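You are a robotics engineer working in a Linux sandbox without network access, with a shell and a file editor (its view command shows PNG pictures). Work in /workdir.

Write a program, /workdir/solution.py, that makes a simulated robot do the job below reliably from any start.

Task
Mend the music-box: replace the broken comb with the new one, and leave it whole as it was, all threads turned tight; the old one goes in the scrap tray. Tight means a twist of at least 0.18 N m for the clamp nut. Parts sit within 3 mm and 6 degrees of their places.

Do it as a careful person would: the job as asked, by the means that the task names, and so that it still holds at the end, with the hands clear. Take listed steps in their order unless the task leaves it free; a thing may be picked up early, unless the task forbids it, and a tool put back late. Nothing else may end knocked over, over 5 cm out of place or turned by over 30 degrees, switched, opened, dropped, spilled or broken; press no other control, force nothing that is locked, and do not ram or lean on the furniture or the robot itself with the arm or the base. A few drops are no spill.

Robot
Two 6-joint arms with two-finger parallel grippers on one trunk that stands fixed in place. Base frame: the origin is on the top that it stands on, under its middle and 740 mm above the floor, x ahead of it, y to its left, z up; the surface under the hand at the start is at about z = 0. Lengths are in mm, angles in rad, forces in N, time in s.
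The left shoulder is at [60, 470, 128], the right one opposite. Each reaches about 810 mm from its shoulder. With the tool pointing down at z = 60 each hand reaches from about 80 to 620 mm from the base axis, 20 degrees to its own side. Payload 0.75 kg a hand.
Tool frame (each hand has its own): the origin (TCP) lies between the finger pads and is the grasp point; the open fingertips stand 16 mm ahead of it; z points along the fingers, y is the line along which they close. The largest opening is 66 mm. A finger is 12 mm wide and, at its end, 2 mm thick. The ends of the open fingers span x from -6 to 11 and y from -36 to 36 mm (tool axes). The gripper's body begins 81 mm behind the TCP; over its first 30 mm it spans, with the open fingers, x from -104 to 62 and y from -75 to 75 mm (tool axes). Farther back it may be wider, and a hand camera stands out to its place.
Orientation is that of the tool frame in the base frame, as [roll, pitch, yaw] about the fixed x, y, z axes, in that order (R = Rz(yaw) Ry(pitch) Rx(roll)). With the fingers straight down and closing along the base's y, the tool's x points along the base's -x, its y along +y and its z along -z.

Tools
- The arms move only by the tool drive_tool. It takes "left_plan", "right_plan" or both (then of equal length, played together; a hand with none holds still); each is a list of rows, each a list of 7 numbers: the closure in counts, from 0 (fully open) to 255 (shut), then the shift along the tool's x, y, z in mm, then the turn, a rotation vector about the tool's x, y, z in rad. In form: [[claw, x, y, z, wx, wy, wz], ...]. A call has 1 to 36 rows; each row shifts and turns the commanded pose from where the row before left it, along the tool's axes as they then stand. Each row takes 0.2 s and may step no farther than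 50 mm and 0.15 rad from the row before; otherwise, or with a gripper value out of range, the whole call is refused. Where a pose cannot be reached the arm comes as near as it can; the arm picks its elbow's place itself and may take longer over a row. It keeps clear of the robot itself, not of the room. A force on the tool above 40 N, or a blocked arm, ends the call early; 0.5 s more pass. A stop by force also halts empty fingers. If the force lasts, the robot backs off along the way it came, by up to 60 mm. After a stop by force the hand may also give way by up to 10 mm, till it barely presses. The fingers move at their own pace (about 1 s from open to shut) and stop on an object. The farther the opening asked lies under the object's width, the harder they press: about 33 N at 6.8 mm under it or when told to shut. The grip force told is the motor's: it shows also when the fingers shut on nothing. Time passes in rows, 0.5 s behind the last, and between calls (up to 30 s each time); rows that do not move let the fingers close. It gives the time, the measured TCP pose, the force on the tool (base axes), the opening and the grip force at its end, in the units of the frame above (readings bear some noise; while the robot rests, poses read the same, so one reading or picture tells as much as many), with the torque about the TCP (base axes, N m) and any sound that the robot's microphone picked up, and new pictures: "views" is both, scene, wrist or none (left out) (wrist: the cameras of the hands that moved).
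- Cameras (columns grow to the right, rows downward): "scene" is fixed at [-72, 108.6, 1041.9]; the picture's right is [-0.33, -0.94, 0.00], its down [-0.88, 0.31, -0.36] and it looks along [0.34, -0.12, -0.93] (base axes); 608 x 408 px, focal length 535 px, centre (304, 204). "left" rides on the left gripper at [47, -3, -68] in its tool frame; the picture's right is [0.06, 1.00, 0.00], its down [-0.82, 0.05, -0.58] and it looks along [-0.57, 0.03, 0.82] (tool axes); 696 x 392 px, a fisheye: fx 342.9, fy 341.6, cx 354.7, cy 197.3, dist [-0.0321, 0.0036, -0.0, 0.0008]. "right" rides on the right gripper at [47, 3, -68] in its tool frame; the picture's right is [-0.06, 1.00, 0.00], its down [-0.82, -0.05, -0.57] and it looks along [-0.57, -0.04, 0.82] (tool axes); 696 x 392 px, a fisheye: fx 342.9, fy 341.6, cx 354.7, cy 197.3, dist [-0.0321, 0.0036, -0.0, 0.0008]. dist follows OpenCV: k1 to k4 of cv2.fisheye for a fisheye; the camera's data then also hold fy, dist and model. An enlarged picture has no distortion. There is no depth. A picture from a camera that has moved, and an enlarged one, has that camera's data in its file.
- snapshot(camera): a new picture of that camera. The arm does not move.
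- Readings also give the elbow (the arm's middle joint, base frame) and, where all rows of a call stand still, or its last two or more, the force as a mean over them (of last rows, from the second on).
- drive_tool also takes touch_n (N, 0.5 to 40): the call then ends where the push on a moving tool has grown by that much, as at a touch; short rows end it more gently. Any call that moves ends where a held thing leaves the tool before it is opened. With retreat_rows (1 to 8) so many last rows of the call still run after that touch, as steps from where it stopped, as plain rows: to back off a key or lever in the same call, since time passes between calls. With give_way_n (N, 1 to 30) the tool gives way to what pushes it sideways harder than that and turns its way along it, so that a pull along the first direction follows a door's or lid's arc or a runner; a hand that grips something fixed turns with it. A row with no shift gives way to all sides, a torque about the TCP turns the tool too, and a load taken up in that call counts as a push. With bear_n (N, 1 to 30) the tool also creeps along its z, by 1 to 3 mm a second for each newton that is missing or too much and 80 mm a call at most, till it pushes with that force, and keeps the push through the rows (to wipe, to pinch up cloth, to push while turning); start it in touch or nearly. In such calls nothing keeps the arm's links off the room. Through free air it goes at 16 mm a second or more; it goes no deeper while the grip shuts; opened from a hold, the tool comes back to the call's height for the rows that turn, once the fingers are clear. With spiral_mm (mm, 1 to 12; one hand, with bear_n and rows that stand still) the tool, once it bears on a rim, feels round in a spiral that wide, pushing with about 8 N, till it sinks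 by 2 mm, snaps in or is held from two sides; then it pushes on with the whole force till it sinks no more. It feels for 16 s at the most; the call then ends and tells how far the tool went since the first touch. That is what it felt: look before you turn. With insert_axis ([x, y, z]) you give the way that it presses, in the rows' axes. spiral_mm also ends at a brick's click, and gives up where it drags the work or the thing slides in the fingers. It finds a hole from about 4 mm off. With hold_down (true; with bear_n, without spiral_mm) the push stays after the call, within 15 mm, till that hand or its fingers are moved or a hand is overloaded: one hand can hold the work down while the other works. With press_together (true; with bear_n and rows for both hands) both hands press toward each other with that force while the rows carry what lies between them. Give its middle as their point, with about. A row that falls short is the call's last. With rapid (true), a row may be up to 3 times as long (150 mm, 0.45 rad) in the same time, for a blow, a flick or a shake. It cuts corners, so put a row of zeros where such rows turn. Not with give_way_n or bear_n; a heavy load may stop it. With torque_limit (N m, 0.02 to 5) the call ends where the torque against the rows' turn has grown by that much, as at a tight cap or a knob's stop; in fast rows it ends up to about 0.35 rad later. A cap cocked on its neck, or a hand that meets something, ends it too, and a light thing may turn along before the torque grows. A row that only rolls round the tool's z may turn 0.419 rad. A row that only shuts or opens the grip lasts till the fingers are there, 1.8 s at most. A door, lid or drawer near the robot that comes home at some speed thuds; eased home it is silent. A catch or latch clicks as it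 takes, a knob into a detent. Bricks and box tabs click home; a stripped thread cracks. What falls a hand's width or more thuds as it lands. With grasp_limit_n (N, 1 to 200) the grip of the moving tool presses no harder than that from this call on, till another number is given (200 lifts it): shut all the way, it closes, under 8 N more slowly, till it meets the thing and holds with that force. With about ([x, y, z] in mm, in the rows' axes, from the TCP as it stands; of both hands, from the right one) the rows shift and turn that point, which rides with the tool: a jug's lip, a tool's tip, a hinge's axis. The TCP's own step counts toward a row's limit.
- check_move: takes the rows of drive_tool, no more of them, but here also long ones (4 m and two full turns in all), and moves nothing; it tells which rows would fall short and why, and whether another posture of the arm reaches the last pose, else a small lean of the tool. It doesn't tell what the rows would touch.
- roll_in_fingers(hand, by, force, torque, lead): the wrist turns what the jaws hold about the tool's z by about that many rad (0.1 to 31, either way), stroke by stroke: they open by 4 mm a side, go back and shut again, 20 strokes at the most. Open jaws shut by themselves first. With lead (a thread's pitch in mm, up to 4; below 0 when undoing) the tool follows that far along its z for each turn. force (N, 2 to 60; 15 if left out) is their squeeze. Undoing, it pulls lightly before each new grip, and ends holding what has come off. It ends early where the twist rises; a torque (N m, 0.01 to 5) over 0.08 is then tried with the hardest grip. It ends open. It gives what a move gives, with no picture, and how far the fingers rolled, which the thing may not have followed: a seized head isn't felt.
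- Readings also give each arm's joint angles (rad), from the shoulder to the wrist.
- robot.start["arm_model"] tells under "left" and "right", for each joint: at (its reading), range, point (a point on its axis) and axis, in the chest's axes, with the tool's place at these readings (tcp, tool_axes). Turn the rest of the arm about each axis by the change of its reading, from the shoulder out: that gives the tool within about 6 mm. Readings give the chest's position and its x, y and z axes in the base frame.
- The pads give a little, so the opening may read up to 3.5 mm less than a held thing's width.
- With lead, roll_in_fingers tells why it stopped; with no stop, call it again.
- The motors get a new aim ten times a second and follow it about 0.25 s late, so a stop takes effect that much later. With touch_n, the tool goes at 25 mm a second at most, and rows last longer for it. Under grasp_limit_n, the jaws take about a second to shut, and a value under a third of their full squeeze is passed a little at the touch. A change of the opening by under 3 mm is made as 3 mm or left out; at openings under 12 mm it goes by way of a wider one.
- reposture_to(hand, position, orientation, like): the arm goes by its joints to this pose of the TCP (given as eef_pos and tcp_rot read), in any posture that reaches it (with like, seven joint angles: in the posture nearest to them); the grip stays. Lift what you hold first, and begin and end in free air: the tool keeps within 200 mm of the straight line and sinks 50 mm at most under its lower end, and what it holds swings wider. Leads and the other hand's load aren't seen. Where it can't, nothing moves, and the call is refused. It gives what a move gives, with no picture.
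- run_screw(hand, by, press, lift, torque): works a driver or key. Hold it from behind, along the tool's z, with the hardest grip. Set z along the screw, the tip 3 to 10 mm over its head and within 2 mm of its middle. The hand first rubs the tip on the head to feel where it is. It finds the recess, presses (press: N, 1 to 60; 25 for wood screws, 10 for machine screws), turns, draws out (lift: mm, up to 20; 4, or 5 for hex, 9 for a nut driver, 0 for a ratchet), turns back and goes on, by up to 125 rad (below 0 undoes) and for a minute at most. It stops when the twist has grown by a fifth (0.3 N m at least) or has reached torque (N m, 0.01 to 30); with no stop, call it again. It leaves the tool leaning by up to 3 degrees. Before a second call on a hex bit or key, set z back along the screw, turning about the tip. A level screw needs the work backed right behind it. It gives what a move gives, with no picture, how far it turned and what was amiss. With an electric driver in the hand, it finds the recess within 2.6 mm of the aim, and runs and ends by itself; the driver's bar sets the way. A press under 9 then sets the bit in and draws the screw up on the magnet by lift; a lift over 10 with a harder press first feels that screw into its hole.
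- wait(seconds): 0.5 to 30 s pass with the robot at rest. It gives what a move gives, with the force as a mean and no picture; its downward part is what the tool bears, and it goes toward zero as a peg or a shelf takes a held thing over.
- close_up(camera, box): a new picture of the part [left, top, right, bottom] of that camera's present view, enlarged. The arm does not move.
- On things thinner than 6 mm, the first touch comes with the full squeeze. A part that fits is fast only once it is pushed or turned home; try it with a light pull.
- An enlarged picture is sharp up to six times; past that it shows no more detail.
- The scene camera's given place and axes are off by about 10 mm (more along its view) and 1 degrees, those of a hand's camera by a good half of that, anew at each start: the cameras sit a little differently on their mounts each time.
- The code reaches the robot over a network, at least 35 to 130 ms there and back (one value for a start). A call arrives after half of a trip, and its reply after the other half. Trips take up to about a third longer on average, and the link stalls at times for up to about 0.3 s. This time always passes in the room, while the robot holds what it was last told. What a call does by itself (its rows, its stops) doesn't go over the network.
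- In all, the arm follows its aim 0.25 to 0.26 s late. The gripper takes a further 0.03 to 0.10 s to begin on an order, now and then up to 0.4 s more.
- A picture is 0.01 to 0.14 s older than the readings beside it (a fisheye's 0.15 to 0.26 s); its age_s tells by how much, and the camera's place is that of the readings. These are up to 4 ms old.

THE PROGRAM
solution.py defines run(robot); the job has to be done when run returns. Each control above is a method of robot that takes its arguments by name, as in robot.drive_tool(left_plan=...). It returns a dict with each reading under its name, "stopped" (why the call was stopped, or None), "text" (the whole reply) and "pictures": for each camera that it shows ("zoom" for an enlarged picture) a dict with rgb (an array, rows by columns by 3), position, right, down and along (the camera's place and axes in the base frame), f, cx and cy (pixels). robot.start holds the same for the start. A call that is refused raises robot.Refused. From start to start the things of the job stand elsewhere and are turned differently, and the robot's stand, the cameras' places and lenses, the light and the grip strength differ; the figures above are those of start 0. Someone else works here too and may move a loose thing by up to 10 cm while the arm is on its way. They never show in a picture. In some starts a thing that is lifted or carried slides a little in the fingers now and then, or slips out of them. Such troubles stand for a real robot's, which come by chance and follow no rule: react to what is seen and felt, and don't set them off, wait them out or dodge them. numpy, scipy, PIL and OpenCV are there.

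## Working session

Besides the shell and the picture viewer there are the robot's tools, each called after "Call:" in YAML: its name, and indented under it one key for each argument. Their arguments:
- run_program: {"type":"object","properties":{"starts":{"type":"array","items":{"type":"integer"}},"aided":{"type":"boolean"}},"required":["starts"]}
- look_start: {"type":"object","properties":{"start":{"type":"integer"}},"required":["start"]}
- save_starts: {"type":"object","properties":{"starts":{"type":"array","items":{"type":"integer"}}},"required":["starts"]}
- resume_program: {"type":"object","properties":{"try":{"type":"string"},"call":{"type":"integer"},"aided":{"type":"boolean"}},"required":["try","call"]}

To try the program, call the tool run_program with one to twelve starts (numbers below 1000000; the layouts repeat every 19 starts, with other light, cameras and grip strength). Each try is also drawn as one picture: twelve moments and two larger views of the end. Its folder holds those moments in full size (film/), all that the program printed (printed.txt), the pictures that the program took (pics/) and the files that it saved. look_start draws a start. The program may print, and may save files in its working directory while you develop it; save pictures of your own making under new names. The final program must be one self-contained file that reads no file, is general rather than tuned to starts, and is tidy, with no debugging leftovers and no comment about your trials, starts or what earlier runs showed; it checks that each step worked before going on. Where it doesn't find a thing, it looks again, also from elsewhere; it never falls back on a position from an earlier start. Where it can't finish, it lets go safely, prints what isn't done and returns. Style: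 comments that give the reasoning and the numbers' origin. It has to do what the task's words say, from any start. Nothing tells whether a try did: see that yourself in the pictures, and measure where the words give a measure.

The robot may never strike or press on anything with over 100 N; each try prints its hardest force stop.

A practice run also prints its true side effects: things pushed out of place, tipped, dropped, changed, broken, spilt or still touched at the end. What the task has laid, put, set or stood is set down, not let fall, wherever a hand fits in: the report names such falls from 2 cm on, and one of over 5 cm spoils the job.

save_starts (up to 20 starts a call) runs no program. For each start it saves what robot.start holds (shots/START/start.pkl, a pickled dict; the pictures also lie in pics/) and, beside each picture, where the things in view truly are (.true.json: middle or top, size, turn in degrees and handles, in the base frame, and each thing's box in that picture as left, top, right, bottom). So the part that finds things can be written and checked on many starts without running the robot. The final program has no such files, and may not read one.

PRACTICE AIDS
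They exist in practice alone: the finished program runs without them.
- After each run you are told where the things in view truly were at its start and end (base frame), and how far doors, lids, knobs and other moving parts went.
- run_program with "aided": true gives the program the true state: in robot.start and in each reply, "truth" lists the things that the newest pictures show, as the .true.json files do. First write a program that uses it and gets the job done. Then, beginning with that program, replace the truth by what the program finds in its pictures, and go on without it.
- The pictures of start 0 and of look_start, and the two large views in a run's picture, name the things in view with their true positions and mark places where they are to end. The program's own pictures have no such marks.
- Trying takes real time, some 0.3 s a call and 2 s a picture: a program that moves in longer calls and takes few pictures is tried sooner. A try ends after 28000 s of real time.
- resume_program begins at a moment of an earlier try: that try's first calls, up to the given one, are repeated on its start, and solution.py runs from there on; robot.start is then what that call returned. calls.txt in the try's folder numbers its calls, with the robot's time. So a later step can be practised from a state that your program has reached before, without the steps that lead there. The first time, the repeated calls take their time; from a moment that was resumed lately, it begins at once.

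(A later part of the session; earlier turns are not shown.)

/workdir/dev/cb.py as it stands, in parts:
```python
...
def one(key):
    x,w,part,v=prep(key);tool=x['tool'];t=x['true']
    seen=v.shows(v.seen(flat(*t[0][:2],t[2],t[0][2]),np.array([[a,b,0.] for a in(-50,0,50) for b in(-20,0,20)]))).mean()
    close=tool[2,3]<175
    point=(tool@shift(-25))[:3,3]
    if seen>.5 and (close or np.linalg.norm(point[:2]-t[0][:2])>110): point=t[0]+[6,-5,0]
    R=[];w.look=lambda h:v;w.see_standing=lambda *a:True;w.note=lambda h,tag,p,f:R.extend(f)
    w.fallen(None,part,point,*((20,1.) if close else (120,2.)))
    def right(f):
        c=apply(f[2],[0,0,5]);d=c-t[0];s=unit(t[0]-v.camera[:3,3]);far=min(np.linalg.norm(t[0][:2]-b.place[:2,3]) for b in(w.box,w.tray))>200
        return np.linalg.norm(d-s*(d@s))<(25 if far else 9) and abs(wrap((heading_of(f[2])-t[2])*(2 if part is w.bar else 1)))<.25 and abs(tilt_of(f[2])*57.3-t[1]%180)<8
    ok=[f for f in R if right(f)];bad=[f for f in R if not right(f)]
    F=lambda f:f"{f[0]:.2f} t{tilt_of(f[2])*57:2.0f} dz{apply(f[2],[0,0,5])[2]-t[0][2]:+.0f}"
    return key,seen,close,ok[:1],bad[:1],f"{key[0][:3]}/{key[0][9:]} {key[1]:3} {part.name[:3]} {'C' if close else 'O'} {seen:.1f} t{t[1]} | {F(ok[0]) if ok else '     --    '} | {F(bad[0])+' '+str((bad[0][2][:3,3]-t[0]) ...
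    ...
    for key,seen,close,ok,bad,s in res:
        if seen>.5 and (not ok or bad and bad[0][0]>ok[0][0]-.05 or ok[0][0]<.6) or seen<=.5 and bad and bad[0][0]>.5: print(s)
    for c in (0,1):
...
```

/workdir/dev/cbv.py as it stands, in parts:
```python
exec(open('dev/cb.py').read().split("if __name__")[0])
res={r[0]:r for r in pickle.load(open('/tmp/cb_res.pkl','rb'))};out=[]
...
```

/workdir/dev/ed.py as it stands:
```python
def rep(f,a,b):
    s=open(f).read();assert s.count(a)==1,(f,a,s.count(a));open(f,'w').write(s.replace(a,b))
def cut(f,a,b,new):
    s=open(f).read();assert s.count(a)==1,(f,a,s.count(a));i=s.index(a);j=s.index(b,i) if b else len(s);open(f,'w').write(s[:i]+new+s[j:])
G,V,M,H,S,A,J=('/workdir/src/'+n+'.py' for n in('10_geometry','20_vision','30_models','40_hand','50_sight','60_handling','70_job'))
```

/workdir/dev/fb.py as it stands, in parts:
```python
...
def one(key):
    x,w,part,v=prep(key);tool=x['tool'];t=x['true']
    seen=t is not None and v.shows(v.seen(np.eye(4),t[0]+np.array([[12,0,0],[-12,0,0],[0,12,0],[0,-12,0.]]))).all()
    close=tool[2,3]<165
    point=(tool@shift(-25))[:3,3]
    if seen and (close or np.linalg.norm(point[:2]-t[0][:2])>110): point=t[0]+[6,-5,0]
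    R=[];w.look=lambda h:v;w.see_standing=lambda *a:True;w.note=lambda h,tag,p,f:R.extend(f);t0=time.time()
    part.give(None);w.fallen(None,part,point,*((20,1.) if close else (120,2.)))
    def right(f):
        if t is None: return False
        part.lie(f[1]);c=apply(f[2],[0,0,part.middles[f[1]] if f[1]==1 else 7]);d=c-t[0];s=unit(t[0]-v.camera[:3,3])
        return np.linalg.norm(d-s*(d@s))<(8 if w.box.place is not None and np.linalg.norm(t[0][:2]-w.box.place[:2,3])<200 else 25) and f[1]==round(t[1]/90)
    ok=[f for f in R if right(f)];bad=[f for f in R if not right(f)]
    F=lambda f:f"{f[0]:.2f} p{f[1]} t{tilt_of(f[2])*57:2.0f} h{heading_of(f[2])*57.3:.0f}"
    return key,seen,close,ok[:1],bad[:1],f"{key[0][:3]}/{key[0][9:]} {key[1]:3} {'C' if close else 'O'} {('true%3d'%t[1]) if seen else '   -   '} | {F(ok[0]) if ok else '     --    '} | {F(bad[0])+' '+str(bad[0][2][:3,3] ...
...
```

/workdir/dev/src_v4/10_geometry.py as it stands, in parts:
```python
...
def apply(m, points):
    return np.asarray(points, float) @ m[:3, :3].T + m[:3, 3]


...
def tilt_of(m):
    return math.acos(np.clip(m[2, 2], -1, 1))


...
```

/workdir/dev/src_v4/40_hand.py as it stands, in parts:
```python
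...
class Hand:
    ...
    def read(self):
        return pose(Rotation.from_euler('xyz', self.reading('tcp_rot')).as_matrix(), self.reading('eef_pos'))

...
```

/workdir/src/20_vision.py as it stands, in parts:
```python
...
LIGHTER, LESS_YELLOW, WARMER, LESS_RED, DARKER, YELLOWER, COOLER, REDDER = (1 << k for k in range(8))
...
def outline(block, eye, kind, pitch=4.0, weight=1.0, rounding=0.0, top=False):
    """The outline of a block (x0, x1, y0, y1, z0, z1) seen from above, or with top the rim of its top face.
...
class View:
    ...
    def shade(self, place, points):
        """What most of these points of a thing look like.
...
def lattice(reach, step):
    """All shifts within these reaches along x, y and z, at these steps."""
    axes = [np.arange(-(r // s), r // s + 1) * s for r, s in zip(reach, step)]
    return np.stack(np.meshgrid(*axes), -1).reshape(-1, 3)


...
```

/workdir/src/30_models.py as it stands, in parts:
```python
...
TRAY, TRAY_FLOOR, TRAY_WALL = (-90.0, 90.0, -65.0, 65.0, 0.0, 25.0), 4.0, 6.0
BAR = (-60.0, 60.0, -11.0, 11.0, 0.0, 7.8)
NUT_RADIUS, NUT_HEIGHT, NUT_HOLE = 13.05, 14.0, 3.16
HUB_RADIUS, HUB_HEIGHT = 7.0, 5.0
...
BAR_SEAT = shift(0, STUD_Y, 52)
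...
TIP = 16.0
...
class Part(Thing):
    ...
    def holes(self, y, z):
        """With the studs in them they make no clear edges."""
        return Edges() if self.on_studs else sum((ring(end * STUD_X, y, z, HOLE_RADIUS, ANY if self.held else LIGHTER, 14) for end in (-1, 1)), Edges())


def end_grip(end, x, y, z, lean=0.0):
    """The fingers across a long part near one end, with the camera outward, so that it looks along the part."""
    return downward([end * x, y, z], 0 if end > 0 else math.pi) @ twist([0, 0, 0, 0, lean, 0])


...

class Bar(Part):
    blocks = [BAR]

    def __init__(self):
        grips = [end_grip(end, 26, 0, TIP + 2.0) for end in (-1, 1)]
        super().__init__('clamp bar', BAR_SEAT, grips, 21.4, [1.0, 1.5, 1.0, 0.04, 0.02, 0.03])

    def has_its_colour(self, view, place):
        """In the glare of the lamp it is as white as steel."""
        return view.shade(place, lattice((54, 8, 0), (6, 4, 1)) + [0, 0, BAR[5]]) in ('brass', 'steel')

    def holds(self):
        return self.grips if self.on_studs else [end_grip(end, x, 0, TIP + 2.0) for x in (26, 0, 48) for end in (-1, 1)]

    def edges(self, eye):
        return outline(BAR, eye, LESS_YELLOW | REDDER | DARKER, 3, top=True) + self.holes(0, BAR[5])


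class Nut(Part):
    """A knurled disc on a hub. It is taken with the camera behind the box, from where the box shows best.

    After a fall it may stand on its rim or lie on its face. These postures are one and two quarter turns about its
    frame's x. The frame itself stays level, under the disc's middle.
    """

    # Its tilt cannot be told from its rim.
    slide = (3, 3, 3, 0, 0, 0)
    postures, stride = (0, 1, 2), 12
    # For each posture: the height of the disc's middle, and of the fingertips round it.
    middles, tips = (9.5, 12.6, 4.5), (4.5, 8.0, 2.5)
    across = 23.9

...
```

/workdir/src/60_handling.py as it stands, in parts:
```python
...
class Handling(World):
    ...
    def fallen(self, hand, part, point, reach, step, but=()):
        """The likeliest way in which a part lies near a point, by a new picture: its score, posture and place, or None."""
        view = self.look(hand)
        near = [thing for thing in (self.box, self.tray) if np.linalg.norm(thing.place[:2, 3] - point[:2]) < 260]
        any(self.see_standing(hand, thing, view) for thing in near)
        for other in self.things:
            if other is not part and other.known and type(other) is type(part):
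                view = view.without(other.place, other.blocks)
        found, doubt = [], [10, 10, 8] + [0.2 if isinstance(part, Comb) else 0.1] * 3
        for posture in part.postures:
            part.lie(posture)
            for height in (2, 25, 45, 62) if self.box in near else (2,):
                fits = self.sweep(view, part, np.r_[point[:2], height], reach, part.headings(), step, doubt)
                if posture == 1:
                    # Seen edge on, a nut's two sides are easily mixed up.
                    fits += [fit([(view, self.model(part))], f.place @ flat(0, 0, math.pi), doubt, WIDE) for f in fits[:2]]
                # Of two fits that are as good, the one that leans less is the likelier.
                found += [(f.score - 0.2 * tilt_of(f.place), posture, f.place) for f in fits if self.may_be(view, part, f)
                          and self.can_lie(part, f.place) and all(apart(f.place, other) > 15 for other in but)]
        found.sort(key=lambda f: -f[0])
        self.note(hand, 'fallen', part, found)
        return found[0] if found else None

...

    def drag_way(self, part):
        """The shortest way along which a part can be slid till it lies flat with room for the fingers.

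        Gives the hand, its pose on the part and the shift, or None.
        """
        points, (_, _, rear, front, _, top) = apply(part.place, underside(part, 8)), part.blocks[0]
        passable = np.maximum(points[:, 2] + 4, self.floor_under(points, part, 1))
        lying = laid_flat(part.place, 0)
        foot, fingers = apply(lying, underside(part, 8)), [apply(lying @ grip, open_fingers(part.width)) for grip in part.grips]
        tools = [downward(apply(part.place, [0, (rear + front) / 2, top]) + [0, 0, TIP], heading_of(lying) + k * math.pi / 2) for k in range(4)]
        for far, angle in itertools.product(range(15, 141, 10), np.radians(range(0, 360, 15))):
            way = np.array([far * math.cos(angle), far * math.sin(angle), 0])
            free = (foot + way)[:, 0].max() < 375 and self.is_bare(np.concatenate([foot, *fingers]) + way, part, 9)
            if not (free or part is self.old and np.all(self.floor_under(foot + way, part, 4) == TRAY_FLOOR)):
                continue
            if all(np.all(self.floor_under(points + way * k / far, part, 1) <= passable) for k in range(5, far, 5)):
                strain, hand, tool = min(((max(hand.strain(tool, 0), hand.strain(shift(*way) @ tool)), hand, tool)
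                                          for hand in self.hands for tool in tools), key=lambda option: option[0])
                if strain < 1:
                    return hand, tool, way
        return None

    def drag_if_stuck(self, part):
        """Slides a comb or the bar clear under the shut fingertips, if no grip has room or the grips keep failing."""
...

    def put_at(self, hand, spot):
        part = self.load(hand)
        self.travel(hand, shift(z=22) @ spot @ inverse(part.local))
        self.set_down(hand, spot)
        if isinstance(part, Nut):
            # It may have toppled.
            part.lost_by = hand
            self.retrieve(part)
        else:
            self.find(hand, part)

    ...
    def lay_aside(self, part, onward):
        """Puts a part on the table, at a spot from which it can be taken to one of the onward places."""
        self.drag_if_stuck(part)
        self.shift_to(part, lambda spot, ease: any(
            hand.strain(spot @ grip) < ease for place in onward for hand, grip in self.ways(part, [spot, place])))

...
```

View /tmp/m0.png

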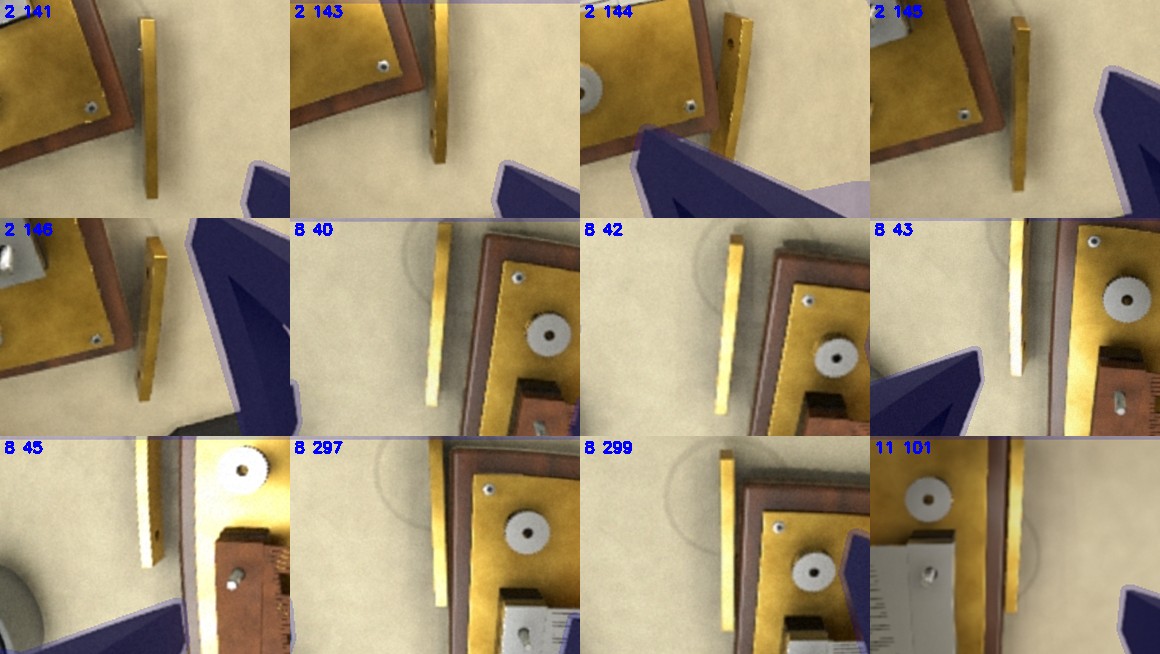

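```bash
cd /workdir && python - <<'E'
exec(open('dev/ed.py').read())
cut(A,'''    def drag_way(self, part):''','''    def put_at''','')
rep(A,'''onward places."""
        self.drag_if_stuck(part)
''','''onward places."""
''')
rep(A,'''        self.drag_if_stuck(part)
''','')
rep(M,"BAR = (-60.0, 60.0, -11.0, 11.0, 0.0, 7.8)\n","BAR, BAR_ON_EDGE = (-60.0, 60.0, -11.0, 11.0, 0.0, 7.8), (-60.0, 60.0, -3.9, 3.9, 0.0, 22.0)\n")
cut(M,'''class Bar(Part):''','''class Nut(Part):''','''class Bar(Part):
    """It is the same on both faces. After a fall it may stand on its edge, which is posture 1."""

    postures = (0, 1)

    def __init__(self):
        grips = [end_grip(end, 26, 0, TIP + 2.0) for end in (-1, 1)]
        super().__init__('clamp bar', BAR_SEAT, grips, 21.4, [1.0, 1.5, 1.0, 0.04, 0.02, 0.03])
        self.lie(0)

    def lie(self, posture):
        self.posture = posture
        self.blocks = self.bulk = [BAR_ON_EDGE if posture else BAR]

    def has_its_colour(self, view, place):
        """In the glare of the lamp it is as white as steel."""
        return view.shade(place, lattice((54, 2, 0), (6, 2, 1)) + [0, 0, self.blocks[0][5]]) in ('brass', 'steel')

    def holds(self):
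        return self.grips if self.on_studs else [end_grip(end, x, 0, TIP + 2.0) for x in (26, 0, 48) for end in (-1, 1)]

    def edges(self, eye):
        if self.posture:
            # Only its short ends tell it from the box's long edges, so they count for more.
            edges = outline(BAR_ON_EDGE, eye, LESS_YELLOW, 2)
            edges.weight += 4 * np.abs(edges.along[:, 1])
            return edges
        return outline(BAR, eye, LESS_YELLOW | REDDER | DARKER, 3, top=True) + self.holes(0, BAR[5])


''')
rep(A,"                if posture == 1:\n                    # Seen edge on","                if posture == 1 and isinstance(part, Nut):\n                    # Seen edge on")
rep('dev/cb.py',"c=apply(f[2],[0,0,5]);d=c-t[0]","c=apply(f[2],[0,0,11 if f[1] else 5]);d=c-t[0]")
rep('dev/cb.py',"and abs(tilt_of(f[2])*57.3-t[1]%180)<8","and (f[1]==1 if t[1]==90 else f[1]==0 and abs(tilt_of(f[2])*57.3-t[1]%180)<(12 if part is w.bar else 8))")
rep('dev/cb.py','''F=lambda f:f"{f[0]:.2f} t{''','''F=lambda f:f"{f[0]:.2f} p{f[1]} t{''')
rep('dev/cb.py',"dz{apply(f[2],[0,0,5])[2]","dz{apply(f[2],[0,0,11 if f[1] else 5])[2]")
rep('dev/cb.py',"if seen>.5 and (not ok or","if seen>.5 and (not ok or ok[0][1] or")
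rep('dev/cb.py',"for b in(-20,0,20)","for b in((-5,0,5) if part is w.bar else (-20,0,20))")
E
timeout 570 python dev/cb.py 048 045_start3 045_start0
```

```text
048/2 141 cla O 1.0 t90 | 0.79 p1 t11 dz+4 | 0.53 p0 t 2 dz+56 [ 130. -120.   51.]
048/2 143 cla O 0.7 t90 | 0.83 p1 t 1 dz+2 | 0.71 p1 t 3 dz+2 [ -3. -13.  -9.]
048/2 144 cla C 0.7 t90 | 0.76 p1 t 1 dz+2 | 0.71 p1 t11 dz+41 [21. -9. 30.]
048/2 145 cla O 1.0 t90 | 0.88 p1 t 2 dz-1 | 0.55 p0 t 6 dz+24 [  36. -142.   19.]
048/2 146 cla C 1.0 t90 | 0.88 p1 t 0 dz-1 | 0.44 p0 t33 dz-19 [  1.  16. -23.]
048/8  40 cla O 1.0 t90 | 0.57 p1 t 4 dz-3 | 0.76 p1 t 1 dz-6 [ -0.  23. -17.]
048/8  41 cla C 0.0 t90 |      --     | 0.57 p0 t 3 dz+45 [  44. -124.   40.]
048/8  42 cla O 1.0 t90 | 0.70 p1 t 3 dz-2 | 0.62 p1 t 1 dz+25 [95. 38. 14.]
048/8  43 cla C 0.7 t90 | 0.42 p1 t 1 dz+2 | 0.51 p0 t13 dz-18 [ 12. -15. -23.]
048/8  44 cla O 0.3 t90 | 0.83 p1 t 1 dz+2 | 0.59 p1 t 1 dz+2 [ 0. 14. -9.]
048/8  45 cla O 0.7 t90 |      --     | 0.70 p1 t11 dz+31 [26. 15. 20.]
048/8 297 cla O 0.7 t90 | 0.58 p1 t 1 dz-1 | 0.63 p1 t 0 dz-2 [ -1.  42. -13.]
048/8 298 cla C 0.0 t90 |      --     | 0.59 p1 t 6 dz+65 [  37. -120.   54.]
048/8 299 cla O 1.0 t90 | 0.81 p1 t17 dz+30 | 0.60 p1 t18 dz+45 [74. 36. 35.]
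048/8 300 cla C 0.3 t90 |      --     | 0.58 p1 t 5 dz+64 [  37. -103.   53.]
048/8 301 cla O 0.3 t90 | 0.77 p1 t 1 dz-0 | 0.76 p1 t16 dz+58 [ 138. -102.   47.]
048/8 302 cla C 0.3 t90 |      --     | 0.60 p1 t15 dz+66 [  35. -101.   55.]
048/11  31 cla O 1.0 t1 |      --     | 0.87 p0 t 5 dz-79 [-65. -68. -84.]
048/11  32 cla C 0.3 t1 |      --     | 0.89 p0 t 0 dz-77 [-63. -71. -82.]
048/11  45 bro O 1.0 t0 |      --     | 
048/11  46 bro C 0.9 t0 |      --     | 
048/11  71 new O 0.2 t0 |      --     | 0.80 p0 t27 dz+50 [106. 258.  46.]
048/11  72 new C 0.1 t0 |      --     | 0.76 p0 t27 dz+50 [102. 259.  45.]
048/11 101 cla O 1.0 t90 | 0.89 p1 t 3 dz+25 | 0.72 p1 t 5 dz+3 [ 23. -19.  -8.]
048/11 102 cla O 0.9 t90 |      --     | 0.75 p1 t12 dz+32 [-42.  88.  22.]
048/11 103 cla O 0.7 t90 |      --     | 0.71 p1 t 4 dz+17 [-65. 112.   6.]
048/11 104 cla O 0.7 t90 |      --     | 0.73 p1 t 5 dz+56 [-32.  87.  45.]
048/11 105 cla O 1.0 t90 | 0.84 p1 t 3 dz+1 | 0.56 p0 t 2 dz+38 [-18.  56.  33.]
048/11 106 cla C 0.7 t90 | 0.84 p1 t 3 dz+2 | 0.54 p1 t 3 dz+3 [ 22. -20.  -8.]
048/15  56 bro C 1.0 t0 | 0.50 p0 t 2 dz+3 | 
048/15  65 new O 1.0 t0 |      --     | 0.91 p0 t 1 dz-1 [-35.   5.  -6.]
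048/15  66 new C 1.0 t0 |      --     | 
048/15  90 cla O 1.0 t180 |      --     | 0.83 p0 t 2 dz-8 [  1. -34. -13.]
048/15  91 cla C 1.0 t180 |      --     | 0.51 p0 t 2 dz-9 [  7. -21. -14.]
over 57 best right 47 right [0.57 0.8  0.85] wrong [0.61 0.7  0.91]
close 47 best right 43 right [0.42 0.8  0.83] wrong [0.58 0.61 0.89]
129 s
```

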